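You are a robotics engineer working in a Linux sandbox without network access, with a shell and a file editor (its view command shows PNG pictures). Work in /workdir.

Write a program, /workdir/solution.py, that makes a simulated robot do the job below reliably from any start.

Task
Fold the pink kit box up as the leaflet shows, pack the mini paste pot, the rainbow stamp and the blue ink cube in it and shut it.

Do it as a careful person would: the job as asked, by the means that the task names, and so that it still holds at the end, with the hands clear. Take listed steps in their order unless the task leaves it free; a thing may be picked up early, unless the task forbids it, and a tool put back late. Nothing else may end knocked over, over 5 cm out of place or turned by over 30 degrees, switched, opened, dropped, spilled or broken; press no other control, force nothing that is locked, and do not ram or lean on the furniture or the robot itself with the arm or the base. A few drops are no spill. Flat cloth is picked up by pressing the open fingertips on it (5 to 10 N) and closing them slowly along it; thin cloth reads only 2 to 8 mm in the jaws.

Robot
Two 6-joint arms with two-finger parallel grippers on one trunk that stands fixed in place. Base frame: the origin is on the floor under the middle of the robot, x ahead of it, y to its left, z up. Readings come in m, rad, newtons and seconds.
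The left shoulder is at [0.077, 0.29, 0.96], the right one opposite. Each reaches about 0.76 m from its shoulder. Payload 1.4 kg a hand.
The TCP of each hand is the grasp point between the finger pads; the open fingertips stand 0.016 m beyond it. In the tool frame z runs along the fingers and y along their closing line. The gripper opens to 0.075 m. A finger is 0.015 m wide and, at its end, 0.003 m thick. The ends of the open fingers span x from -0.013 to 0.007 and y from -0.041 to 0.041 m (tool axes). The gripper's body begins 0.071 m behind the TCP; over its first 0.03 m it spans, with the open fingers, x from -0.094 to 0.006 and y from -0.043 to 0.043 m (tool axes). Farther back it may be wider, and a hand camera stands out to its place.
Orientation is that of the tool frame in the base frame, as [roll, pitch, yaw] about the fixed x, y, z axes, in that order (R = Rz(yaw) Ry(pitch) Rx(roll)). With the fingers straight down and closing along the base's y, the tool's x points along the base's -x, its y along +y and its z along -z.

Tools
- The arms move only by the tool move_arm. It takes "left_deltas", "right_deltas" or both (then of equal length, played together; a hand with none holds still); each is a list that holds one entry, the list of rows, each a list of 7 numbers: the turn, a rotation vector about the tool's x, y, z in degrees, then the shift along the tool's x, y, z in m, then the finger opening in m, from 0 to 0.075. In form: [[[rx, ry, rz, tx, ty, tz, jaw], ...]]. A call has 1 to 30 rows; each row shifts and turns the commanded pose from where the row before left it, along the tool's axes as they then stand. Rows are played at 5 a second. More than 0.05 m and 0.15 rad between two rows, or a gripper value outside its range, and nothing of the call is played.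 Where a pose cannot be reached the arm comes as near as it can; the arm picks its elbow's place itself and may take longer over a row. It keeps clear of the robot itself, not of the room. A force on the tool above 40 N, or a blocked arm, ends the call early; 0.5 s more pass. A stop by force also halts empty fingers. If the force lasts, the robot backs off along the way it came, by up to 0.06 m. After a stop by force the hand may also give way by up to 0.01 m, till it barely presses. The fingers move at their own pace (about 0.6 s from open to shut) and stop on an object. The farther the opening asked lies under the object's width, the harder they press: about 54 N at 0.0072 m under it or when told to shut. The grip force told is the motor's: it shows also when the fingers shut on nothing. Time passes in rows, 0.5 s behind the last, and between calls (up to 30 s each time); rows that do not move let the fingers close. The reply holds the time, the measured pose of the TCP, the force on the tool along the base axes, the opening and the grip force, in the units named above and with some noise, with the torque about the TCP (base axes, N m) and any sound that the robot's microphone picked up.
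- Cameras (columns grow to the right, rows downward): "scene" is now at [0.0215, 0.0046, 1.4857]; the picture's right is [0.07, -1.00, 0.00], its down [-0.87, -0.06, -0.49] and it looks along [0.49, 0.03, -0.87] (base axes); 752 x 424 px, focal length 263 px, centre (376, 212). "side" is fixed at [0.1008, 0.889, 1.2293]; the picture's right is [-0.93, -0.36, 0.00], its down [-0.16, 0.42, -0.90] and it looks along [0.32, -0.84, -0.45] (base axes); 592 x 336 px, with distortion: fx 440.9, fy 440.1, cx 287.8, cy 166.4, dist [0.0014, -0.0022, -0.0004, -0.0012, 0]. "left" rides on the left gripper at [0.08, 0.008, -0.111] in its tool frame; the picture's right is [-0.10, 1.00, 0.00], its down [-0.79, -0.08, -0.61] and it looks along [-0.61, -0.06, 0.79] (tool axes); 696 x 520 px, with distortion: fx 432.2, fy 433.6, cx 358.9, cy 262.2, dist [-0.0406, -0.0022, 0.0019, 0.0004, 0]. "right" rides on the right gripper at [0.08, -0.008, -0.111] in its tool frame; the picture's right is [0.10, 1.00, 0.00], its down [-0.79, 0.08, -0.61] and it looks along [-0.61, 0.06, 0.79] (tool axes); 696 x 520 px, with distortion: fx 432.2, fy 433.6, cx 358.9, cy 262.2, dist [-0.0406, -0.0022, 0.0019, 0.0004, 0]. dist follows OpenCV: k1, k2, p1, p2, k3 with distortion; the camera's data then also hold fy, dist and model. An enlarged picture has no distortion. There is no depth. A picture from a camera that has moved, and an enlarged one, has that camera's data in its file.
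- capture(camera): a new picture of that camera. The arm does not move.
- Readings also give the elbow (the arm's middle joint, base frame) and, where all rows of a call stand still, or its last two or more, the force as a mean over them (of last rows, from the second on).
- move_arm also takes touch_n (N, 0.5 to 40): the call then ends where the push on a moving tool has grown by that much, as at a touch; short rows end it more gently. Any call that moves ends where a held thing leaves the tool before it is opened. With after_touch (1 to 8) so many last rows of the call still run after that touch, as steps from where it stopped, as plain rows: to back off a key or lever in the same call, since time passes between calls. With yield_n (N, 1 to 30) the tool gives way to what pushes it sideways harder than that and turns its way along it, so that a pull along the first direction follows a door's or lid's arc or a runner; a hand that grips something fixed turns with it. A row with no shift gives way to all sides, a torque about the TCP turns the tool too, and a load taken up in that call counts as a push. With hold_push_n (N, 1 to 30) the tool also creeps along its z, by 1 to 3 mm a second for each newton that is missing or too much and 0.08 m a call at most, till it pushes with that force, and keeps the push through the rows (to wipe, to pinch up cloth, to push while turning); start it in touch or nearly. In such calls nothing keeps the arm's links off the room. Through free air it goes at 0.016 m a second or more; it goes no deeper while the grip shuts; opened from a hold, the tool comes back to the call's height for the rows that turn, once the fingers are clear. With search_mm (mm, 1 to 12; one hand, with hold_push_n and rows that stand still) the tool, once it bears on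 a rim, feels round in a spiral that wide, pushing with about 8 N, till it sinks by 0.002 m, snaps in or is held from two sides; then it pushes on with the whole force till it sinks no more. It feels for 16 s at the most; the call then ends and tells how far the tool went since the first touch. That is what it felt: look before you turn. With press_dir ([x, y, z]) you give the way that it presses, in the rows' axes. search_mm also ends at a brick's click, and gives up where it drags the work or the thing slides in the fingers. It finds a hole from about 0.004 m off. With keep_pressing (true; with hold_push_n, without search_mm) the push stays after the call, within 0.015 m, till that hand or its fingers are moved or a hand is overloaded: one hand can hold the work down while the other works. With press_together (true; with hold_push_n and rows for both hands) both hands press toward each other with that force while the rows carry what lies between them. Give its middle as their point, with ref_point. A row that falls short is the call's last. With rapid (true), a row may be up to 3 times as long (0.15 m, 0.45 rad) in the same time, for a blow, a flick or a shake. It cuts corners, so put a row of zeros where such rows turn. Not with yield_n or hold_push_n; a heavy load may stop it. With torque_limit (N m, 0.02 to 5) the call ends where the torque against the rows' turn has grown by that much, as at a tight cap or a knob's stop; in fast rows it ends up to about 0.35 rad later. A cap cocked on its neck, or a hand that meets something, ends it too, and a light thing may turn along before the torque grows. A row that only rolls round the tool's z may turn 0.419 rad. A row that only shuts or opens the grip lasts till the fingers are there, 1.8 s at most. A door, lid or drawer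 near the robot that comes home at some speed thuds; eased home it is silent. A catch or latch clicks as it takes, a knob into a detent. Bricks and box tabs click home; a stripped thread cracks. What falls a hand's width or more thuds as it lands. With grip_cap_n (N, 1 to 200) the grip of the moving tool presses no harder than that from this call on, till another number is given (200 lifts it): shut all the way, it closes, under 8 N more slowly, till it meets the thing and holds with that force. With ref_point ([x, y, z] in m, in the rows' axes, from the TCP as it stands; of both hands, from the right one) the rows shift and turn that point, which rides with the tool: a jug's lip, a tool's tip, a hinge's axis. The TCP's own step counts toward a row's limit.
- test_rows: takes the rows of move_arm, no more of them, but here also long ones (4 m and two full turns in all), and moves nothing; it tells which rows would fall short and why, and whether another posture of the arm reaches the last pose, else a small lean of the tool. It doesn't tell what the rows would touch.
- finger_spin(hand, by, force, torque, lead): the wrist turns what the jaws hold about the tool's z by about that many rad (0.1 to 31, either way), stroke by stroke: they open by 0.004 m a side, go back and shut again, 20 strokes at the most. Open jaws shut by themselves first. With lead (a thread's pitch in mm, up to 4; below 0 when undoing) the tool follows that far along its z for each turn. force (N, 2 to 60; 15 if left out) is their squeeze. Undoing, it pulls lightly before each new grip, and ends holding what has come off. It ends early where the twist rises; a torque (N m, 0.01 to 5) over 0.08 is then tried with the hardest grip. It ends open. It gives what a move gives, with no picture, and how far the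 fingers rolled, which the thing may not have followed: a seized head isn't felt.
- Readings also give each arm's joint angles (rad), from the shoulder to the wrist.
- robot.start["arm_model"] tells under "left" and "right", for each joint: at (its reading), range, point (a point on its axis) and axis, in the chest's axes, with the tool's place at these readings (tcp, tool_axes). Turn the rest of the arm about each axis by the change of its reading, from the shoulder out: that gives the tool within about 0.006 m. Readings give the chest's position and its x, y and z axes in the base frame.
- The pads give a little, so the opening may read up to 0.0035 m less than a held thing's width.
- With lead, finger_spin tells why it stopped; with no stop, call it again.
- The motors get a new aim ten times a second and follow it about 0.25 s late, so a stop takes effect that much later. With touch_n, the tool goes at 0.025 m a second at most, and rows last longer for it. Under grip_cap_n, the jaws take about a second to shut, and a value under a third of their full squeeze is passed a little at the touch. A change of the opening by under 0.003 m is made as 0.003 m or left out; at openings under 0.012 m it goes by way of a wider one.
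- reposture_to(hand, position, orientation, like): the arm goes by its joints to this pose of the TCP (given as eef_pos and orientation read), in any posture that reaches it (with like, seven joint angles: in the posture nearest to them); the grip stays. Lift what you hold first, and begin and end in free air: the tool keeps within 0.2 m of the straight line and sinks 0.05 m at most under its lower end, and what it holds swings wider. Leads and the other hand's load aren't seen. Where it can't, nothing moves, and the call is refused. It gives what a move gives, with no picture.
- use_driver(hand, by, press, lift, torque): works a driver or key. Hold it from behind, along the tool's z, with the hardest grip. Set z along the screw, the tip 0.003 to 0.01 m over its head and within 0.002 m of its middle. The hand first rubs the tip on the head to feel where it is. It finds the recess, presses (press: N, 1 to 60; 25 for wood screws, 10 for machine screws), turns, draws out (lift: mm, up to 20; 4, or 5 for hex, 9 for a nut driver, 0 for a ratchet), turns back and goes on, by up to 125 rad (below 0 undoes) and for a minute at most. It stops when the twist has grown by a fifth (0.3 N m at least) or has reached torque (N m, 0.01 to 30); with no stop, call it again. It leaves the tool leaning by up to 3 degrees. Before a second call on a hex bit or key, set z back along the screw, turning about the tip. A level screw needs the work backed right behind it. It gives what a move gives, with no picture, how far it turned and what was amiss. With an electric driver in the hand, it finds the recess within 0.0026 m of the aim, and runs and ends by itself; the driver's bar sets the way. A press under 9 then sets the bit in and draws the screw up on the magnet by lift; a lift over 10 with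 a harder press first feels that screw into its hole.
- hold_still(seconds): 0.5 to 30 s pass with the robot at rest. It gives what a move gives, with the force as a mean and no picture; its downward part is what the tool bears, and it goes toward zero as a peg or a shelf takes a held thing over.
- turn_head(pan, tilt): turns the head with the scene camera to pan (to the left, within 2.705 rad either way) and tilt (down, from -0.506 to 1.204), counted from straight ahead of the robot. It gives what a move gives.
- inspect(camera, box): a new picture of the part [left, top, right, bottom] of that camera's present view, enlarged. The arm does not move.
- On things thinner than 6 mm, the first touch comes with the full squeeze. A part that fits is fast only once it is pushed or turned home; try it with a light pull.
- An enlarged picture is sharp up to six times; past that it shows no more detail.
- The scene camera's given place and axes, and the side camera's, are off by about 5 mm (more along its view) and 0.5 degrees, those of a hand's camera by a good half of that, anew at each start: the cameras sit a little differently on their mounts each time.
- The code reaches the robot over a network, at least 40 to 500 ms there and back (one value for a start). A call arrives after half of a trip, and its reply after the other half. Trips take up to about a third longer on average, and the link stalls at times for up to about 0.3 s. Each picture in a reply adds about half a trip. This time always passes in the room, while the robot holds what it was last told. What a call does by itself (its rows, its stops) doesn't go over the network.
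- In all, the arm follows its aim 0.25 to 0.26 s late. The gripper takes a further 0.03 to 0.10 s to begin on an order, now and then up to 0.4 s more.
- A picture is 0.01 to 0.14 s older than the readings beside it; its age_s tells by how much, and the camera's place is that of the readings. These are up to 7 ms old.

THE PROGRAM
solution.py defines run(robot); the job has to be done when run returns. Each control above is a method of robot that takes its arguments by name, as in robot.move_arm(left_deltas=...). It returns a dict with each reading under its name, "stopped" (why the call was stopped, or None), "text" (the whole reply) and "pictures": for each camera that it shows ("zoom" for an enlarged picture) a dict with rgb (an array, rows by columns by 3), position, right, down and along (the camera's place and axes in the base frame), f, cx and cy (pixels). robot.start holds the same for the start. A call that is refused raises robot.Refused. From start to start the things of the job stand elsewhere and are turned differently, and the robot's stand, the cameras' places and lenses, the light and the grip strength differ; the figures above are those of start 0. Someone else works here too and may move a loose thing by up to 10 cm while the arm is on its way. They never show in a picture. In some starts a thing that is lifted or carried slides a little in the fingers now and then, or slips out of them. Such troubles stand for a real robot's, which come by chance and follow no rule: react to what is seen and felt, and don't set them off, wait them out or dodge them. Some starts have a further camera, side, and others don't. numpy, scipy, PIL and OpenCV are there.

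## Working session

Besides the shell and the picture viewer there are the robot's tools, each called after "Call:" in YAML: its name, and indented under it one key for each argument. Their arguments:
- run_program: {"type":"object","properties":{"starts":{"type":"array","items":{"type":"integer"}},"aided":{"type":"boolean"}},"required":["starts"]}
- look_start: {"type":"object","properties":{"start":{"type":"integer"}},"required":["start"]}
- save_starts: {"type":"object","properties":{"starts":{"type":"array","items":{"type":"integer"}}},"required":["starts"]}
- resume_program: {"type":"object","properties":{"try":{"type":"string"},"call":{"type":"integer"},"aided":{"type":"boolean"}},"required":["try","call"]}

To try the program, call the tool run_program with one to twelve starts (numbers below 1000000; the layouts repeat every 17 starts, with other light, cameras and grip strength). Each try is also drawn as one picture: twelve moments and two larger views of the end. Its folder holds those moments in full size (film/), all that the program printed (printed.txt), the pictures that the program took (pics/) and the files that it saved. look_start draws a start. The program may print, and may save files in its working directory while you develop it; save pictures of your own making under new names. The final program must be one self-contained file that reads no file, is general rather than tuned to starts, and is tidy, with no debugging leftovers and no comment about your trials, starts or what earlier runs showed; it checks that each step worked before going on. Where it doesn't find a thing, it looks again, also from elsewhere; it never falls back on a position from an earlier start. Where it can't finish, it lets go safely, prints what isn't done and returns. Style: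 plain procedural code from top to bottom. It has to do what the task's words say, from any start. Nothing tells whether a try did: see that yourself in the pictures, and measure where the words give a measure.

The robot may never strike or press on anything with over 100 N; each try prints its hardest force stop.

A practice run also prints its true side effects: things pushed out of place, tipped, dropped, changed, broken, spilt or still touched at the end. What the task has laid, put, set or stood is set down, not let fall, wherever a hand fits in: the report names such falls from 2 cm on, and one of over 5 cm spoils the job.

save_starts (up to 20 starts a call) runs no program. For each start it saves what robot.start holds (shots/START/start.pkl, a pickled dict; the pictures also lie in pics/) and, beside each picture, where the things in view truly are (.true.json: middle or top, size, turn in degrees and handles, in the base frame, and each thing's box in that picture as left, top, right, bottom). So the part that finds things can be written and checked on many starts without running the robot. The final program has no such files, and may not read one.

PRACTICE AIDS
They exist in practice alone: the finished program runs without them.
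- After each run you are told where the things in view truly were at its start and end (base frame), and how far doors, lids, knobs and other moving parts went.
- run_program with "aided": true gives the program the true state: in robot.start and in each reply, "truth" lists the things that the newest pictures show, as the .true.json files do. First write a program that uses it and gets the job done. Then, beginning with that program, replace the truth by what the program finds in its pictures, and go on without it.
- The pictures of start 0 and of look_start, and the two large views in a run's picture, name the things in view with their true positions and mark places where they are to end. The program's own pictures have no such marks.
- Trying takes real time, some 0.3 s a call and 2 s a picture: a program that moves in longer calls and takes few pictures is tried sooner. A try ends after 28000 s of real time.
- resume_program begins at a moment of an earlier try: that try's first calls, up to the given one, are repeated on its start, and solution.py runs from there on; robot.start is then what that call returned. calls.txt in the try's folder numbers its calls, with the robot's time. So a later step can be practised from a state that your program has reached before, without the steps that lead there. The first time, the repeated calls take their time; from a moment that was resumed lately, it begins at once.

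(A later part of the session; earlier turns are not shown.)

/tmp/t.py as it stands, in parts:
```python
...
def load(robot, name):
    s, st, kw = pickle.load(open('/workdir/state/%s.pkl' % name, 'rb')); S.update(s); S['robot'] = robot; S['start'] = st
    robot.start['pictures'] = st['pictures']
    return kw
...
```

```bash
cd /workdir; cat dev/job1.py dev/job2.py dev/job3.py
```

```text
# ---- the sides --------------------------------------------------------------------------
def overhang(y):
    return -BOARD[0] - tf(inv(S['board']) @ S['B'], np.stack([0 * y - 0.1332, y, 0 * y], -1))[..., 0]
def slide_blank(way):
    """Draw the blank toward the robot by its far edge."""
    B = S['B']; y, lean, out = grid(np.arange(-0.08, 0.095, 0.015), np.arange(0, 50, 6), [0.005, 0.008, 0.012]); jaw = 0.05
    R = B[:3, :3] @ turns(Y, -lean) @ DOWN; at = [0.004, 0, 0.016]; P = lambda x, z, dy=0: tf(B, np.c_[x + 0 * y, y + dy, z + 0 * y])
    G = np.stack([poses(R, P(0.1332 + out, 0.035), at), poses(R, P(0.1332 + out, 0), at), poses(R, P(0.1352 - way, 0), at)], 1)
    inside = np.minimum(on_board(P(0.1332 + out, 0, -jaw / 2)), on_board(P(0.1332 + out, 0, jaw / 2)))
    cost = lean / 30 + 15 * np.abs(y - 0.04) + 150 * (0.012 - out) + np.where(inside < 0.002, np.inf, 0)
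    plans = {h: best(h, G, jaw, cost, cloud(PANELS), rival=[]) for h in H}; h = min(H, key=lambda h: plans[h][1])
    if plans[h][1] == np.inf: raise Trouble('no hand reaches the far edge of the blank')
    i = plans[h][0]; G = G[i]; note('slide', h, way, y[i], lean[i], out[i]); rest(other(h)); travel(h, G[0], jaw)
    line(**{h: moved(G[1], 0.005 * Z)}); settle(h); line(**{h: [G[1]] * 3}, push={h: -4 * Z}); push = B[:3, :3] @ [-3, 0, -4]; goal = G[2]
    for _ in range(3):
        line(**{h: goal}, step=0.004, push={h: push}); short = (tf(here(h), at) - tf(G[2], at)) @ B[:3, 0]
        if short < 0.004: break
        goal = moved(goal, -min(short, 0.012) * B[:3, 0])
    line(**{h: [moved(here(h), 0.004 * Z)] * 2}); line(**{h: moved(aim(h), 0.04 * Z)}, step=0.02)
    S['B'] = moved(B, -way * B[:3, 0])
LIFT_JAW = 0.04
def lift_plans():
    """Motions in which the inner face of the outer finger raises the near side by its overhanging edge."""
    B = S['B']; y, lean, slant, flip = grid(np.arange(-0.06, 0.061, 0.02), [11, 16, 21], np.arange(-36, 37, 12), [0, 180])
    R = B[:3, :3] @ turns(Y, -lean) @ turns(X, slant) @ turns(Z, 90 + flip) @ DOWN
    at = np.c_[0 * y + 0.001, -np.sign(R[:, :, 1] @ B[:3, 0]) * LIFT_JAW / 2, 0 * y + 0.0095]
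    t = np.radians((90 - lean)[:, None] * np.linspace(0, 1, 13)); x = -0.081 - 0.0525 * np.c_[np.full((len(y), 2), 1.15), np.cos(t)]
    z = np.c_[0 * y + 0.04, 0 * y, 0.0525 * np.sin(t)] + 0.0005
    G = poses(R[:, None], tf(B, np.stack([x, y[:, None] + 0 * x, z], -1)), at[:, None])
    cost = (21 - lean) / 15 + np.abs(slant) / 30 + 10 * np.abs(y) + np.where(overhang(y) < 0.009, np.inf, 60 * np.maximum(0, 0.015 - overhang(y)))
    return G, cost, lean, y
def lift_near_side(G, lean, P):
    B = S['B']; h = 'right'
    travel(h, G[0], LIFT_JAW); pin('left', P, 18)
    line(right=moved(G[1], 0.008 * Z)); settle(h); line(right=G[1], step=0.003)
    t = np.radians(np.linspace(0, 90 - lean, 13)); squeeze = np.minimum(7.5, 4.5 * np.tan(np.maximum(0, np.radians(68 - lean) - t))); bend = np.minimum(2.8, 10 * t)
    F = np.c_[squeeze * np.cos(t) + bend * np.sin(t), 0 * t, bend * np.cos(t) - squeeze * np.sin(t)] @ B[:3, :3].T
    line(right=G[2], step=0.002, push={h: F[0] / 3}); line(right=[G[2]] * 3, push={h: F[0]})
    line(right=list(G[3:]), step=0.02, push={h: F[1:]}); rep(h, 'up')
    S['ang']['left side'] = 90 - lean; deep = backed(G[-1], -0.02)
    line(right=deep, step=0.004, push={h: F[-1] / 2 + 2 * deep[:3, 2]}); rep(h, 'deep')
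    line(right=moved(deep, np.sign(G[0, :3, 1] @ B[:3, 0]) * G[0, :3, 1] * (0.001 - LIFT_JAW / 2)), step=0.0041, jaws={h: [0.032, 0.024, 0.016, 0, 0]}, push={h: F[-1] / 2})
    grip(right=0); took(h, 'left side'); rep(h, 'shut'); unpin('left'); rest('left')
def took(h, name):
    """Note how a hand, as it truly stands, holds a panel."""
    a = S['arm'][h]; a['aim'] = a['q']; a['push'] = np.zeros(3)
    S['held'][h] = (name, inv(panel_path(name, [state()])[0]) @ aim(h))
def wall_grips(name):
    G, along, depth, slant = pinches(name, np.arange(-0.045, 0.046, 0.015), [0.036], np.arange(-40, 41, 10))
    if name == 'front wall': G = moved(G, 0.0023 * Z)
    return G, np.abs(slant) / 40 + 8 * np.abs(along)
def capture_plans(name, B):
    """Motions in which open jaws come over the raised edge of a flat side and bend it up as they shut."""
    grips, along, _, slant = pinches(name, np.arange(-0.06, 0.061, 0.02), [0.041], np.arange(-30, 31, 15)); out = []
    edge = np.r_[np.array(PANELS[name][2]) * 0.1332, CARD / 2]
    for end in range(40, 69, 4):
        jaw = np.linspace(0.027 * np.tan(np.radians(end)), 0, 7); E = (B @ fold(name, end - np.degrees(np.arctan(jaw / 0.027))) @ np.r_[edge, 1])[:, :3]
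        F = B @ fold(name, end); G = moved((F @ grips)[:, None], E - E[-1] + F[:3, 2] * jaw[:, None] / 2)
        out.append((np.concatenate([backed(G[:, :1], 0.05), G], 1), np.abs(slant) / 30 + 8 * np.abs(grips[:, 1, 3] - 0.02) + (max(0, end - 48) / 10) ** 2, np.full(len(G), end)))
    return [np.concatenate(v) for v in zip(*out)]
def capture(h, name):
    G, cost, end = capture_plans(name, S['B']); i = choose('take the ' + name, h, G[:, [0, 1, 7]], 0.05, cost, cloud([name, 'floor']))
    G = G[i]; jaw = np.linspace(0.027 * np.tan(np.radians(end[i])), 0, 7); note('capture', end[i])
    travel(h, G[0], min(0.075, jaw[0] + 0.012)); line(**{h: backed(G[1], 0.012)}); settle(h, tol=0.0015); line(**{h: G[1]}, step=0.004); rep(h, 'over')
    line(**{h: list(G[1:])}, step=1, jaws={h: np.where(jaw < 0.012, 0, jaw)}); grip(**{h: 0})
    S['ang'][name] = end[i]; took(h, name); rep(h, 'captured')
def tipped(B, s, deg, lift=0, pivot=0.081):
    """The box's pose with its side s raised by turning it about the other crease."""
    return moved(B @ poses(rot(Y, -s * deg), np.array([-s * pivot, 0, 0]), [-s * pivot, 0, 0]), lift * Z)
def seesaw_plans():
    """Motions in which shut fingers press the overhanging edge down, so that the blank tips up; and the blank's pose then."""
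    B = S['B']; ends = overhang(np.array([-0.08, 0.08])); deg = np.degrees(np.arcsin(0.008 / max(ends.max(), 0.012))) - 2
    up = S['board'] @ tipped(np.eye(4), 1, deg, 0, BOARD[0]) @ inv(S['board']) @ B
    R, lean = stances(25); y, k = grid(np.arange(-0.07, 0.071, 0.02), range(len(R))); k = k.astype(int); P = np.c_[0 * y - 0.1285, y, 0 * y + CARD]
    G = poses(R[k, None], np.stack([tf(B, P) + 0.04 * Z, tf(B, P), tf(up, P)], 1) + 0.0035 * Z, BALL)
    return G, lean[k] / 20 + 200 * (ends.max() - overhang(y)) + 5 * np.abs(y), up
def first_side():
    """Slide the blank over the board's edge, then get hold of one side: the near one by its edge, or else the far one by tipping it up."""
    def plans():
        G, cost, lean, _ = lift_plans(); score, _, i, P = with_pin(['right'], G[:, [0, 1, 8, 14]], LIFT_JAW, cost, cloud(PANELS))
        note('lift', score); return score, G[i], lean[i], P
    def after(way):
        B = S['B']; S['B'] = moved(B, -way * S['board'][:3, 0]); score = plans()[0]; S['B'] = B
        return score
    for _ in range(6):
        score, *plan = plans(); way = 0.016 - overhang(np.array(-0.04))
        if score < 7: lift_near_side(*plan); return 'right'
        if way < 0.004 or after(way) > 6:
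            way = 0.018 - overhang(np.array([-0.08, 0.08])).max()
            if way < 0.003: break
        slide_blank(way); rest('left'); rest('right'); look()
    else: raise Trouble("the blank does not slide over the board's edge")
    G, cost, up = seesaw_plans(); B = S['B']; skip = ['left side', 'left front ear', 'left back ear']
    G = G[choose('tip the blank up', 'right', G, 0, cost, [cloud(skip), cloud(skip), cloud(skip, up)])]
    travel('right', G[0], 0); line(right=moved(G[1], 0.006 * Z)); settle('right'); line(right=[G[1], G[2]], step=0.002, push={'right': -3 * Z}); line(right=[G[2]] * 3, push={'right': -6 * Z})
    S['B'] = up; rep('right', 'tipped'); look(); capture('left', 'right side')
    line(right=[aim('right')] * 2); leave('right'); rest('right')
    return 'left'
def placement():
    """Where the box is best folded: square to the robot, on the board, and clear of what stands about."""
    x, y, yaw = grid(np.arange(0.35, 0.46, 0.01), np.arange(-0.04, 0.2, 0.01), np.arange(-6, 37, 3))
    B = poses(turns(Z, yaw), np.c_[x, y, 0 * x + S['board'][2, 3]]); at = lambda P: np.array(P) @ np.swapaxes(B[:, :3, :3], 1, 2) + B[:, None, :3, 3]
    inside = on_board(at([[0.081, 0.02, 0], [-0.081, 0.02, 0], [0, -0.0845, 0], [0, 0.0845, 0]])).min(1)
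    u, v, _ = tf(inv(S['board']), at([[0.1222, 0.276, 0], [0.0615, 0.3422, 0], [0.1332, -0.14, 0], [0.1332, 0.14, 0], [-0.0615, 0.3422, 0]])).T
    P = np.einsum('nji,nkj->nki', B[:, :3, :3], np.array([M[:3, 3] for M in S['things'].values()]) - B[:, None, :3, 3])
    crowded = (cdist(P.reshape(-1, 3)[:, :2], footprint([np.eye(4)])).min(1) < 0.041).reshape(len(B), -1).sum(1)
    cost = 0.5 * crowded + ((x - 0.39) / 0.025) ** 2 + ((y - 0.06) / 0.04) ** 2 + (yaw / 15) ** 2 + np.where((inside < 0.012) | (u.max(0) > 0.19) | (v.max(0) > 0.42), np.inf, 0)
    note('place', *[v[cost.argmin()] for v in (x, y, yaw)])
    return B[cost.argmin()]
def carry(walls, B):
    """Take the box by a wall and set it down at B."""
    ang = {wall: max(S['ang'][wall], 75) for wall, _ in S['held'].values()}
    states = [state(moved(S['B'], 0.008 * Z), ang), state(moved(B, 0.008 * Z), ang), state(B, ang)]
    h = hold(walls, states); follow(states); rep(h, 'placed')
def bend(h, name, most):
    """Turn the held panel as far as the arm allows, bring it back to where it will stay, and let go."""
    for deg in range(most, 90, -6):
        if can_follow(h, [state(ang={name: a}) for a in (90, deg)]): break
    note('bend', deg); follow([state(ang={name: deg})], {h: -4 * Z}); dwell(8 if deg > 130 else 2)
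    follow([state(ang={name: max(66, 0.55 * deg)})], {h: -2 * Z}); let_go(h); S['ang'][name] = 0.55 * deg
def view(h, target, far=0.3):
    """Bring a hand's camera over a point, with open fingers."""
    R, lean = stances(49); C = nominal_mount(h); aim_ = unit(C[:3, :3] @ [0, -0.2, 1]); way = R @ aim_
    G = poses(R, target - far * way, C[:3, 3])[:, None]; cost = 6 * (1 + way[:, 2]) + 0.2 * np.abs(quick_ik(h, G)[0][:, 0] - S['arm'][h]['aim']).max(1)
    travel(h, G[choose('look', h, G, 0.075, cost, need=0.02), 0], 0.075)
# ---- the loose things --------------------------------------------------------------------
def thing_grips(name):
    """Grips from above in a thing's own frame, their cost, and the width between the fingers."""
    turn, lean = grid(np.arange(0, 360, 30 if name == POT else 90), np.arange(-54, 55, 6)); width = np.where(turn % 180, *SIZES[name][:2])
    height = 0.013 + max(0, S['board'][2, 3] - S['things'][name][2, 3])
    return poses(turns(Z, turn) @ turns(Y, lean) @ DOWN, np.tile(height * Z, (len(turn), 1)), [-0.001, 0, 0.008]), np.abs(lean) / 20 + 50 * (width - 0.035), width
def shift_thing(name, spots, cost):
    """Pick a thing up and set it down on the best of the spots."""
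    grips, price, width = thing_grips(name); near = cloud([name]); G = S['things'][name] @ grips; found = (np.inf,)
    G = np.stack([moved(G, 0.085 * Z), backed(G, 0.045), G], 1)
    for h in H:
        price_h = price + np.array([best(h, G[i:i + 1], width[i] + 0.024, 0, near, 0.002, [])[1] for i in range(len(G))])
        for i in np.argsort(price_h)[:14]:
            if price_h[i] >= found[0]: break
            P = spots @ grips[i]; P = np.stack([moved(P, 0.085 * Z), P], 1); j, score = best(h, P, width[i] + 0.014, cost, near, 0.004, [], 20)
            if price_h[i] + score < found[0]: found = (price_h[i] + score, h, i, j, P[j])
    if found[0] == np.inf: raise Trouble('no hand finds a way to move the ' + name)
    score, h, i, j, P = found; G = G[i]; note('move', name, h, score, price[i], spots[j, :2, 3].round(2))
    rest(other(h)); travel(h, G[1], min(0.075, width[i] + 0.024)); was = S['things'][name]; look()
    if np.linalg.norm(S['things'][name][:3, 3] - was[:3, 3]) > 0.005: return shift_thing(name, spots, cost)
    line(**{h: backed(G[2], 0.028)}); settle(h, tol=0.0015); line(**{h: G[2]}, step=0.007); settle(h, tol=0.002)
    send({h: [(S['arm'][h]['cmd'], 0)]}, grip_cap_n=15); rep(h, 'grip'); line(**{h: G[0]}, step=0.015)
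    del S['things'][name]; travel(h, P[0]); line(**{h: moved(P[1], 0.008 * Z)}, step=0.015); settle(h, tol=0.002); line(**{h: moved(P[1], -0.002 * Z)}, step=0.004); rep(h, 'down')
    send({h: [(S['arm'][h]['cmd'], width[i] + 0.014)]}, grip_cap_n=200); line(**{h: P[0]}, step=0.015); S['things'][name] = spots[j]
def footprint(boxes):
    return np.vstack([tf(B, DOTS[n]) for B in boxes for n in PANELS])[::2, :2]
def clear_way(boxes):
    """Set aside the things that lie where the flat blank is to go."""
    zone = footprint(boxes); u, v, yaw = grid(np.arange(-0.135, 0.136, 0.015), np.arange(-0.375, 0, 0.015), np.arange(0, 180, 30))
    spots = S['board'] @ poses(turns(Z, yaw), np.c_[u, v, 0 * u]); room = cdist(spots[:, :2, 3], zone).min(1)
    for name in SIZES:
        if cdist([S['things'][name][:2, 3]], zone).min() > 0.04: continue
        apart = cdist(spots[:, :2, 3], [M[:2, 3] for n, M in S['things'].items() if n != name]).min(1); k = (room > 0.05) & (apart > 0.06)
        shift_thing(name, spots[k], 25 * np.maximum(0, 0.09 - room[k]) + 25 * np.maximum(0, 0.09 - apart[k])); look()
def pack(name):
    x, y, yaw = grid([-0.033, 0.033], [-0.03, 0.036], np.arange(0, 360, 15)); spots = S['B'] @ poses(turns(Z, yaw), np.c_[x, y, 0 * x + CARD])
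    k = cdist(spots[:, :2, 3], [M[:2, 3] for n, M in S['things'].items() if n != name]).min(1) > 0.052
    shift_thing(name, spots[k], np.abs((yaw[k] + 45) % 90 - 45) / 60)
# ---- the front wall -----------------------------------------------------------------------
def on_face(name, ang, r):
    """The point of a panel's outer face that lies r from the middle of its crease, in the box's frame."""
    at, out, _, _ = crease(name)
    return tf(frames(np.eye(4), ang)[name], at + r * out - CARD / 2 * Z)
def curl_plans(wall, panel, script):
    """Motions in which one fingertip rolls a panel over while the other keeps the wall below it up.
    Each step of the script: the angles, where the upper tip bears, and where the lower one does (or else the tool's lean)."""
    out = crease(wall)[1]; P = []; jaws = []
    for ang, r, low, lean in script:
        ang = {**S['ang'], **ang}; top = on_face(panel, ang, r)
        span = top - on_face(wall, ang, low) if low else -out * np.cos(np.radians(lean)) + Z * np.sin(np.radians(lean))
        y = unit(span); jaw = np.linalg.norm(span) if low else 0; x = np.cross(out, Z)
        P.append(T(np.array([x, y, np.cross(x, y)]).T, top - y * (jaw / 2 if low else 0.003))); jaws.append(jaw)
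    P = np.array(P); P = np.concatenate([moved(P[:1], out * 0.03 + 0.04 * Z), moved(P[:1], out * 0.03 - 0.003 * Z), P])
    along, slant, flip = grid([-0.02, 0, 0.02], np.arange(-30, 31, 10), [0, 180])
    G = moved(P @ poses(turns(Y, slant) @ turns(Z, flip), np.zeros((len(flip), 3)), [0.001, 0, 0.015])[:, None], along[:, None, None] * X)
    return S['B'] @ G, np.array([0, 0] + jaws), 15 * np.abs(along) + np.abs(slant) / 20
def roll_front():
    turn = lambda a, b: {'front wall': a, 'wall top': b / 2, 'inner wall': b / 2}; a, b = S['ang']['front wall'], S['ang']['wall top'] + S['ang']['inner wall']
    script = [(turn(a + (62 - a) * t, b + (50 - b) * t * t), 0.031, 0, 55) for t in np.linspace(0, 1, 5)]
    script += [(turn(a, b), r, low, 0) for a, b, r, low in ((68, 68, 0.029, 0.038), (78, 76, 0.029, 0.034), (87, 88, 0.03, 0.03), (88, 105, 0.03, 0.027), (88, 122, 0.031, 0.025),
                                                            (88, 138, 0.032, 0.023), (88, 154, 0.032, 0.022), (89, 168, 0.032, 0.021))]
    G, jaws, cost = curl_plans('front wall', 'inner wall', script); some = [0, 1, 2, 6, 7, 9, 12, 14]; chain = list(turn(0, 0)) + ['left front ear', 'right front ear']
    score, h, i, P = with_pin(['right'], G[:, some], jaws[some], cost, [cloud()] + [cloud(chain)] * 7, [state(ang=script[k][0]) for k in (7, 9)])
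    if score == np.inf: raise Trouble('the hands find no way to roll the front wall')
    note('roll', score, cost[i]); G = G[i]; inward = S['B'][:3, 1]; done = {**turn(90, 180), **{n: 90 for n in PANELS if 'side' in n or 'front ear' in n}}
    if S.get('dry'): S['ang'].update(done); return
    rest('left'); travel(h, G[0], 0); pin('left', P); line(right=G[1]); settle(h, tol=0.002)
    for k in range(2, len(G)):
        line(right=G[k], jaws={h: jaws[k]}, step=0.008, push={h: inward * np.interp(k, [2, 6, 9], [0, 1, 2])}); rep(h, str(k))
    grip(right=0); rep(h, 'shut')
    S['ang'].update(done); took(h, 'front wall'); unpin('left'); rest('left')
```

```bash
cd /workdir; cat dev/dbg.py dev/cal0.py dev/vis0.py
```

```text
def note(*a):
    if S.get('verbose', 1): print(*[round(float(x), 3) if isinstance(x, (float, np.floating)) else x for x in a])
def from_truth(t):
    t = {a['name'].replace('pink kit box ', '').replace('lid flap', 'flap'): a for a in t}
    for n in PANELS:
        if n in t and 'now' in t[n]: S['ang'][n] = t[n]['now']
    if 'pink kit box' in t:
        b = t['pink kit box']; B0 = T(rot(Z, b['yaw']), [*b['centre'][:2], b['centre'][2] - 0.001]); flat = b['tilt'] == 0 and b['centre'][2] < 0.7395
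        if flat: B0[2, 3] = 0.738
        ns = [n for n in PANELS if n in t and 'pivot' in t[n]]; mk = lambda x: B0 @ T(Rv(x[:3] * [1 - flat, 1 - flat, 1]), x[3:] * [1, 1, 1 - flat])
        def res(x):
            F = frames(mk(x), S['ang']); out = list(tf(mk(x), [0, 0, CARD / 2]) - b['centre'])
            for n in ns:
                d = tf(inv(F[PANELS[n][0]]), t[n]['pivot']) - np.r_[PANELS[n][1], CARD / 2]; c = np.cross(np.r_[PANELS[n][2], 0], Z)
                out += list(d - c * (d @ c) * ('ear' in n or 'wing' in n))
            return np.r_[out, x * 1e-3]
        S['B'] = mk(least_squares(res, np.zeros(6)).x)
    if 'black project board' in t:
        b = t['black project board']; S['board'] = T(rot(Z, b['yaw'] + 90), [*b['centre'][:2], 0.738])
    for n in ('mini paste pot', 'rainbow stamp', 'blue ink cube'):
        if n in t: S['things'][n] = T(rot(Z, t[n]['yaw']), np.array(t[n]['centre']) - SIZES[n][2] / 2 * Z)
def look():
    if not S.get('fake'): from_truth(snap('scene')['truth'] + snap('right')['truth'])
def rep(h, tag='', at=TIP):
    if not S.get('fake'): print(tag, *(miss(h) * 1e3).round(0).astype(int), 'F', *force(h).round(0).astype(int), 'g%.0f' % (1e3 * S['r'][h + '_finger_gap']), ' '.join(w for w in angles().split() if w.split('=')[0] in S.get('show', '').split() or not S.get('show')))
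def begin(s):
    import sys; sys.path.insert(0, '/workdir/dev'); import shots
    S.update(ang={n: 0.0 for n in PANELS}, things={}, held={}, spring=20, s=s); from_truth(shots.truth(s).values())
class Fake:
    def __init__(self, s):
        import shots; self.start = shots.start(s)
def fake(s):
    global send, settle
    def send(cmds, **kw):
        for h, c in cmds.items():
            a = S['arm'][h]; a['cmd'], a['jaw'] = c[-1]; a['q'] = a['aim']; S['r'][h + '_finger_gap'] = a['jaw']
        S['rows'] = S.get('rows', 0) + len(c)
    def settle(*a, **k): pass
    S.clear(); setup(Fake(s)); begin(s); S['fake'] = 1
def save_(tag):
    if not S.get('fake'): save('a%d%s' % (S['s'], tag))
def guard(f, *a):
    import traceback
    try: f(*a)
    except Trouble as e:
        print('TROUBLE', e, [t.name for t in traceback.extract_tb(e.__traceback__)][1:]); save('trouble')
def offline(name):
    fake(0); load(S['robot'], name); S['fake'] = 1
def survey(h='left'):
    rest(other(h)); view(h, tf(S['B'], [0, 0.05, 0]))
    if not S.get('fake'): from_truth(snap('scene')['truth'] + snap(h)['truth']); print(angles(h))
def why(h, G, jaw, cost, near, n=4):
    q, room, c = quick_ik(h, G); print('reach', (room.min(1) > 0.07).sum(), 'of', len(G), 'per pose', (room > 0.07).sum(0)); cost = cost + 0 * room[:, 0]
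    ok = np.flatnonzero(room.min(1) > 0.07)
    if not len(ok): i = room.min(1).argmax(); print(np.degrees(q[i]).round(), room[i]); return
    for i in ok[np.argsort(cost[ok])][:n]:
        b = arm_balls(G[i], c[i], jaw); sets = near if isinstance(near, list) else [near] * G.shape[1]
        print(i, 'room', room[i].min().round(2), 'fixed', (room_gap(h, q[i], G[i], b) * 1e3).round(), 'near', [round(1e3 * float(hand_gap(g, j, P))) for g, j, P in zip(G[i], np.broadcast_to(jaw, len(sets)), sets)])
def spy():
    global with_pin
    old = with_pin
    def with_pin(hands, G, jaw, cost, near, *a):
        r = old(hands, G, jaw, cost, near, *a)
        if r[0] == np.inf:
            for h in hands: why(h, G, jaw, cost, near)
        return r
def hand_ok(G, B):
    pts = tf(G, [[0, .04, .016], [0, -.04, .016], [.1, 0, -.12], [-.1, .06, -.06], [-.1, -.06, -.06], [-0.044, 0, -0.2], [-0.12, 0, -0.2]])
    return pts[:, 2].min() > 0.80 and tf(inv(B), pts)[:, 0].max() < 0.2 and not ((pts[:, 0] < 0.17) & (pts[:, 2] < 0.97)).any()
def calibrate(B):
    park = {'left': T(DOWN, [0.2, 0.5, 0.98]), 'right': T(DOWN, [0.22, -0.36, 0.98])}
    swing(**park); obs = []; rng = np.random.default_rng(0)
    for h in H:
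        a = S['arm'][h]; C = []
        while len(C) < 60:
            R = rot([*rng.normal(size=2), 0], rng.uniform(0, 50)) @ rot(Z, rng.uniform(-130, 130)) @ DOWN
            d = R @ [-0.45, 0, 0.89]
            if d[2] > -0.75: continue
            G = T(R, tf(B, [rng.uniform(-.04, .04), rng.uniform(-.08, .06), 0]) - d * rng.uniform(0.24, 0.32) - R @ [0.08, 0, -0.111])
            if not hand_ok(G, B): continue
            q, m = solve(h, G)
            if m > 0.08: C.append(q)
        pick = [min(C, key=lambda q: np.linalg.norm(q - np.mean(C, 0)))]
        while len(pick) < 8: pick.append(max(C, key=lambda q: min(np.linalg.norm((q - p) * [2, 2, 2, 1.5, 1.5, 1]) for p in pick)))
        pick = pick[:1] + sorted(pick[1:], key=lambda q: q[5])
        for q in pick:
            swing(**{h: q}); p = snap(h)
            m = fingermask(dict(p), pose(S['r'], h), 0.075)
            CB, e, ok, d = fitblank(p, inv(eye(p)) @ B, m)
            if (abs(e) < 0.7).sum() > 80 and (abs(e) < 0.7).mean() > 0.75:
                obs.append((h, p['q'][h], CB, np.linalg.cholesky(np.linalg.inv(d['cov'] * 0.3 ** 2 + np.diag([0.0015] * 3 + [0.0004 / 0.3] * 3) ** 2)).T)); e = fitcal(obs, B, h)
        swing(**{h: park[h]})
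        print('cal', len(obs), np.abs(e).mean().round(2), np.degrees(a['x'][[0,1,2,3,4,5,12,13]]).round(1), (a['x'][15:] * 1e3).round(1))
    return B
def fkb(m, Q):
    R = np.broadcast_to(np.eye(3), (len(Q), 3, 3)); p = np.zeros((len(Q), 3))
    for i in range(6):
        a = m['ax'][i]; K = np.array([[0, -a[2], a[1]], [a[2], 0, -a[0]], [-a[1], a[0], 0]]); t = (Q[:, i] - m['at'][i])[:, None, None]
        Ri = np.eye(3) + np.sin(t) * K + (1 - np.cos(t)) * (K @ K); p = p + np.einsum('nij,nj->ni', R, m['pt'][i] - Ri @ m['pt'][i]); R = R @ Ri
    M = np.zeros((len(Q), 4, 4)); M[:, :3, :3] = R; M[:, :3, 3] = p; M[:, 3, 3] = 1
    return M @ m['M']
def fitcal(obs, B, h):
    a = S['arm'][h]; m = a['nom']; obs = [o for o in obs if o[0] == h]
    Q = np.array([o[1] for o in obs]); BC = np.array([inv(o[2]) for o in obs]); W = np.array([o[3] for o in obs])
    pr = np.array([.012] * 3 + [.025] * 3 + [.009] * 3 + [.002] * 3 + [.007, .012, 1e-4, .007, .007, .007])
    def base(x): return T(Rv(x[12:15]), m['pt'][0] - Rv(x[12:15]) @ m['pt'][0] + x[15:18])
    def f(z):
        x = z * pr; E = np.linalg.inv(base(x) @ fkb(m, Q + x[:6]) @ nominal_mount(h) @ T(Rv(x[6:9]), x[9:12])) @ B @ BC
        return np.einsum('nij,nj->ni', W, np.c_[(E[:, 2, 1] - E[:, 1, 2]) / 2, (E[:, 0, 2] - E[:, 2, 0]) / 2, (E[:, 1, 0] - E[:, 0, 1]) / 2, E[:, :3, 3] / 0.3]).ravel()
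    z = least_squares(lambda z: np.r_[f(z), z], np.zeros(18), loss='soft_l1', f_scale=2, max_nfev=30).x; x = z * pr; G = base(x)
    a.update(at=m['at'] - x[:6], pt=tf(G, m['pt']), ax=m['ax'] @ G[:3, :3].T, M=G @ m['M'], mount=T(Rv(x[6:9]), x[9:12]), x=x, base=G)
    return f(z)
def angles(cam='scene'):
    p = snap(cam); t = p['truth']; b = [a for a in t if a['name'] == 'pink kit box']
    sh = lambda n: ''.join(w[0] if w not in ('lid','flap') else w for w in n.split()[3:])
    return ' '.join('%s=%.0f' % (sh(a['name']), a['now']) for a in sorted(t, key=lambda a: a['name']) if 'now' in a and abs(a['now']) > 0.5) + (' | box %s %s t%s' % (b[0]['centre'], b[0]['yaw'], b[0]['tilt']) if b else '')
def zoom(cam, P, half):
    p = S['robot'].start['pictures'][cam]; Xc = tf(inv(campose(p)), P); u, v = pix(p, Xc)
    hh = half / Xc[2] * p['f']; h, w = p['rgb'].shape[:2]; hw = hh * w / h; S['calls'] = S.get('calls', 0) + 1
    return S['robot'].inspect(camera=cam, box=[int(max(0, u - hw)), int(max(0, v - hh)), int(min(w, u + hw)), int(min(h, v + hh))])
def save(name, **kw):
    pickle.dump(({k: v for k, v in S.items() if k != 'robot'}, S['robot'].start if 'start' not in S else S['start'], kw), open('/workdir/state/%s.pkl' % name, 'wb')); print('saved', name, 'at call', S['calls'])
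def load(robot, name):
    s, st, kw = pickle.load(open('/workdir/state/%s.pkl' % name, 'rb')); S.update(s); S['robot'] = robot; S['start'] = st
    robot.start['pictures'] = st['pictures']
    return kw
from core import *
from scipy.ndimage import map_coordinates
HALF=[(0,-.1918),(.0274,-.1918),(.029,-.1938),(.0615,-.1938),(.063,-.1918),(.076,-.1918),(.079,-.1366),(.082,-.1366),None,
 (.0832,-.1418),(.1215,-.1418),(.1318,-.1218),(.1318,-.0826),None,(.1332,-.0826),(.1332,.0826),None,(.1318,.0826),(.1318,.119),(.1215,.139),(.0832,.139),None,
 (.087,.1432),(.0955,.149),(.1045,.161),(.1135,.175),(.1222,.190),(.1222,.2758),(.0775,.2932),None,(.073,.299),(.0615,.3422),(0,.3422),None,
 (.0268,-.0782),(.0634,-.0782),None,(.0634,-.0817),(.0268,-.0817)]
def outline(step=0.004):
    P=[];D=[];I=[]
    for s in (1,-1):
        for k,(a,b) in enumerate(zip(HALF[:-1],HALF[1:])):
            if a is None or b is None: continue
            a=np.array([s*a[0],a[1],0]); b=np.array([s*b[0],b[1],0]); L=np.linalg.norm(b-a)
            if L<0.006: continue
            for t in np.arange(0.002,L-0.0015,step):
                P.append(a+(b-a)*t/L); d=(b-a)/L; D.append(s*np.array([d[1],-d[0],0])); I.append(k)
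    P=np.array(P);D=np.array(D);I=np.array(I)
    D[I>=len(HALF)-6]*=1
    return P,D,I
def campose(p):
    R=np.array([p['right'],p['down'],p['along']]).T
    return T(Ro.from_matrix(R).as_matrix(),p['position'])
def pix(p,Xc):
    z=np.maximum(Xc[...,2],1e-3); x=Xc[...,0]/z; y=Xc[...,1]/z
    if 'dist' in p:
        k1,k2,p1,p2,k3=p['dist']; r2=np.minimum(x*x+y*y,3); g=1+k1*r2+k2*r2**2+k3*r2**3
        x,y=x*g+2*p1*x*y+p2*(r2+2*x*x), y*g+p1*(r2+2*y*y)+2*p2*x*y
    return np.stack([x*p['f']+p['cx'],y*p.get('fy',p['f'])+p['cy']],-1)
def fingermask(p,tool,jaw,grow=0.004):
    C=inv(campose(p))@tool; m=np.zeros(p['rgb'].shape[:2],np.uint8)
    for s in (1,-1):
        for part in ([(.006,.002,.016),(-.005,.002,.016),(.006,.006,-.013),(-.032,.006,-.013)],[(.006,.006,-.013),(-.032,.006,-.013),(.006,.023,-.057),(-.07,.023,-.057)],[(.006,.024,-.05),(-.095,.024,-.05),(.006,.024,-.075),(-.095,.024,-.075)]):
            pts=np.array([(x,s*(jaw/2+y*k),z) for x,y,z in part for k in (0,1)])
            cv2.fillConvexPoly(m,cv2.convexHull(pix(p,tf(C,pts)).astype(np.int32)),1)
    pts=np.array([(x,y,z) for x in(.006,-.095) for y in(-.05,.05) for z in(-.068,-.08)]); cv2.fillConvexPoly(m,cv2.convexHull(pix(p,tf(C,pts)).astype(np.int32)),1)
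    k=int(grow/0.13*p['f'])*2+1
    return cv2.dilate(m,np.ones((k,k)))>0
def fitblank(p,CB,mask,dbg=False,ranges=(40,25,12,6,3,3)):
    # CB: box in camera frame
    im=p['rgb'].astype(np.float32); lin=im[...,0]
    P,N,I=outline(); hh,ww=lin.shape
    pink=cv2.GaussianBlur((im[...,0]-im[...,1]),(0,0),1.0)
    for rg in ranges:
        cam=inv(CB)[:3,3]; PP=P.copy(); PP[:,2]=np.where(((cam-P)*N).sum(1)>0,0.0,0.0015)
        uv=pix(p,tf(CB,PP)); n=pix(p,tf(CB,PP+N*1e-3))-uv; t=pix(p,tf(CB,PP+np.cross(N,Z)*1e-3))-uv; t/=np.linalg.norm(t,axis=1)[:,None]+1e-9
        n=n-t*(n*t).sum(1)[:,None]; n/=np.linalg.norm(n,axis=1)[:,None]+1e-9
        s=np.arange(-rg-2,rg+2.01,0.5); Q=uv[:,None]+n[:,None]*s[None,:,None]
        f=pink if rg>6 else lin
        v=map_coordinates(f,[Q[...,1],Q[...,0]],order=1,cval=np.nan); mm=map_coordinates(mask.astype(np.uint8),[Q[...,1],Q[...,0]],order=0,cval=1)>0
        v[mm]=np.nan; g=np.nan_to_num(v[:,:-4]-v[:,4:],nan=-1); k=g.argmax(1); gi=np.arange(len(k))
        ok=(g[gi,k]>(10 if rg>6 else 25))&(k>1)&(k<g.shape[1]-2)
        if rg>6: ok&=I<len(HALF)-6
        k=np.clip(k,2,g.shape[1]-3); w=np.maximum(g[gi[:,None],k[:,None]+np.arange(-2,3)],0)**2; off=s[k+2]+0.5*(w@np.arange(-2,3))/(w.sum(1)+1e-9)
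        tgt=uv+n*off[:,None]
        def res(x): return ((pix(p,tf(T(Rv(x[:3]),x[3:6]*0.3)@CB,PP[ok]))-tgt[ok])*n[ok]).sum(1)
        o=least_squares(lambda x:np.r_[res(x),x*(50 if rg>12 else 1)],np.zeros(6),loss='cauchy',f_scale=max(.4,rg/8))
        CB=T(Rv(o.x[:3]),o.x[3:6]*0.3)@CB; e=res(o.x)
    sc=np.abs(((pix(p,tf(CB,PP+N*1e-3))-pix(p,tf(CB,PP)))*n).sum(1))
    return CB,e,ok,dict(uv=pix(p,tf(CB,PP)),tgt=tgt,I=I,mm=-e/sc[ok],P=P,cov=np.linalg.inv(o.jac.T@o.jac))
```

```bash
cd /workdir; ls runs | tail -8; ls runs/038_start5 | head -20; tail -40 runs/038_start5/printed.txt; ls start0/pics; ls shots/5 shots/5/pics
```

```text
031_start5
032_start5
033_start5
034_start5
035_start5
036_start5
037_start5
038_start5
calls.txt
film
film.png
pics
printed.txt
solution.py
look left 0.36
bw=1 lbe=79 lfe=79 ls=73 lid=-1 rbe=76 rfe=79 rs=75 | box [0.391, 0.059, 0.739] 0.0 t0
prefold inner wall left left side 1.827
raised 1 2 -3 F -1 0 1 g1 fw=4 iw=28 lfe=78 ls=73 rfe=78 rs=75 wt=14
down 0 -1 1 F -1 1 3 g1 fw=1 iw=13 lfe=78 ls=74 rfe=78 rs=75 wt=1
prefold front wall left left side 2.727
raised 0 -1 0 F 0 0 0 g1 fw=45 iw=13 lfe=78 ls=73 rfe=78 rs=75 wt=1
down 0 -2 1 F -1 1 3 g1 fw=22 iw=13 lfe=78 ls=74 rfe=78 rs=75 wt=1
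draw back left 0.11
look left 0.30
bw=1 fw=22 iw=13 lbe=78 lfe=78 ls=74 rbe=76 rfe=78 rs=75 wt=1 | box [0.392, 0.057, 0.739] 1.0 t0
saved a5fpre at call 308
roll 1.312 0.0
2 -3 -1 -1 F 0 1 0 g0 fw=22 iw=13 lfe=78 ls=74 rfe=78 rs=75 wt=1
3 -4 -1 -1 F 1 0 0 g0 fw=31 iw=13 lfe=78 ls=74 rfe=78 rs=75 wt=2
4 -4 -1 -3 F 0 1 1 g0 fw=42 iw=14 lfe=78 ls=74 rfe=78 rs=75 wt=3
5 -2 -2 -4 F 0 1 1 g0 fw=56 iw=16 lfe=78 ls=74 rfe=78 rs=75 wt=5
6 -2 -1 -1 F 0 1 0 g0 fw=74 iw=16 lfe=84 ls=74 rfe=85 rs=75 wt=5
7 -3 0 1 F 1 2 0 g42 fw=87 iw=17 lfe=89 ls=74 rfe=89 rs=75 wt=5
8 -3 -1 0 F 1 3 -1 g42 fw=99 iw=17 lfe=119 ls=74 rfe=122 rs=75 wt=7
9 -3 3 4 F 0 2 -1 g42 fw=112 iw=18 lfe=141 ls=69 rfe=140 rs=69 wt=7
10 -3 6 9 F 1 2 -3 g39 fw=116 iw=20 lfe=145 ls=68 rfe=145 rs=67 wt=9
11 -3 12 14 F 1 1 -4 g34 fw=121 iw=22 lfe=153 ls=66 rfe=152 rs=65 wt=10
12 -3 18 17 F 1 0 -4 g29 fw=125 iw=22 lfe=157 ls=64 rfe=156 rs=63 wt=11
13 -2 25 20 F 1 -1 -4 g21 fw=129 iw=22 lfe=158 ls=62 rfe=158 rs=61 wt=11
14 -1 28 22 F 1 -1 -5 g13 fw=132 iw=18 lfe=159 ls=59 rfe=158 rs=59 wt=8
shut 1 26 18 F 1 -1 -4 g0 fw=130 iw=12 lfe=154 ls=55 rfe=154 rs=55 wt=2
draw back right 0.00
free -1 -2 -3 F 0 0 0 g24 fw=83 iw=12 lfe=93 ls=67 rfe=92 rs=65 wt=1
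look left 0.36
bw=1 fw=76 iw=12 lbe=78 lfe=93 ls=67 rbe=76 rfe=92 rs=65 wt=1 | box [0.388, 0.097, 0.739] 1.0 t0
saved a5front at call 358
000_left.json
000_left.png
000_right.json
000_right.png
000_scene.json
000_scene.png
000_side.json
000_side.png
shots/5:
pics
start.pkl

shots/5/pics:
000_left.json
000_left.png
000_left.true.json
000_right.json
000_right.png
000_right.true.json
000_scene.json
000_scene.png
000_scene.true.json
000_side.json
000_side.png
000_side.true.json
```

View /workdir/runs/038_start5/film.png

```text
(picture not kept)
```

```bash
cd /workdir; python3 -c "
import json
t=json.load(open('shots/5/pics/000_scene.true.json'))
t=t if isinstance(t,list) else t.get('things',t)
for a in t:
    if 'box' in a['name']: print(json.dumps(a)[:420])
"; ls runs/038_start5/pics | tail -5; ls *.png /tmp/*.png 2>/dev/null
```

```text
{"name": "pink kit box", "centre": [0.432, 0.108, 0.739], "size": [0.162, 0.169, 0.002], "yaw": 0.0, "tilt": 0, "foot_top_z": [0.738, 0.74], "box": [340, 227, 421, 306]}
{"name": "pink kit box inside", "top": [0.432, 0.11, 0.74], "size": [0.136, 0.136], "yaw": 0.0}
{"name": "pink kit box left side", "centre": [0.325, 0.108, 0.739], "moves": "turns", "axis": [0.0, 1.0, 0.0], "pivot": [0.351, 0.108, 0.739], "now": -0.0, "shut_open": [90.0, 0.0], "box": [362, 223, 425, 247]}
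{"name": "pink kit box left back ear", "centre": [0.324, 0.218, 0.739], "handles": [[0.335, 0.239, 0.739]], "moves": "turns", "axis": [1.0, 0.0, 0.0], "pivot": [0.324, 0.19, 0.739], "now": 0.0, "shut_open": [90.0, 0.0], "box": [420, 234, 444, 253]}
{"name": "pink kit box left front ear", "centre": [0.325, -0.004, 0.739], "handles": [[0.336, -0.026, 0.739]], "moves": "turns", "axis": [-1.0, 0.0, 0.0], "pivot": [0.325, 0.026, 0.739], "now": -0.0, "shut_open": [90.0, 0.0], "box": [342, 206, 364, 226]}
{"name": "pink kit box back wall", "centre": [0.431, 0.219, 0.739], "moves": "turns", "axis": [1.0, 0.0, 0.0], "pivot": [0.431, 0.193, 0.739], "now": -0.0, "shut_open": [90.0, 0.0], "box": [402, 248, 439, 313]}
{"name": "pink kit box front wall", "centre": [0.432, -0.002, 0.739], "moves": "turns", "axis": [-1.0, 0.0, 0.0], "pivot": [0.432, 0.024, 0.739], "now": -0.0, "shut_open": [90.0, 0.0], "box": [321, 220, 361, 284]}
{"name": "pink kit box inner wall", "centre": [0.432, -0.059, 0.739], "handles": [[0.433, -0.076, 0.739]], "moves": "turns", "axis": [-1.0, 0.0, 0.0], "pivot": [0.432, -0.033, 0.739], "now": -0.0, "shut_open": [90.0, 0.0], "box": [303, 216, 341, 276]}
{"name": "pink kit box left lid wing", "centre": [0.332, 0.329, 0.739], "handles": [[0.316, 0.342, 0.739]], "moves": "turns", "axis": [0.0, 1.0, 0.0], "pivot": [0.353, 0.326, 0.739], "now": 0.0, "shut_open": [90.0, 0.0], "box": [441, 246, 496, 275]}
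{"name": "pink kit box wall top", "centre": [0.432, -0.031, 0.739], "moves": "turns", "axis": [-1.0, 0.0, 0.0], "pivot": [0.432, -0.028, 0.739], "now": -0.0, "shut_open": [90.0, 0.0], "box": [320, 221, 343, 277]}
{"name": "pink kit box right side", "centre": [0.539, 0.109, 0.739], "moves": "turns", "axis": [0.0, -1.0, 0.0], "pivot": [0.513, 0.109, 0.739], "now": -0.0, "shut_open": [90.0, 0.0], "box": [334, 285, 401, 325]}
{"name": "pink kit box lid", "centre": [0.431, 0.326, 0.739], "moves": "turns", "axis": [1.0, 0.0, 0.0], "pivot": [0.431, 0.245, 0.739], "now": 0.0, "shut_open": [90.0, 0.0], "box": [421, 255, 498, 334]}
403_scene.png
404_left.json
404_left.png
405_left.json
405_left.png
/tmp/005_start4.png
/tmp/005_start5.png
/tmp/a.png
/tmp/b.png
/tmp/leaf.png
/tmp/sc0.png
/tmp/sc1.png
/tmp/sc2.png
```

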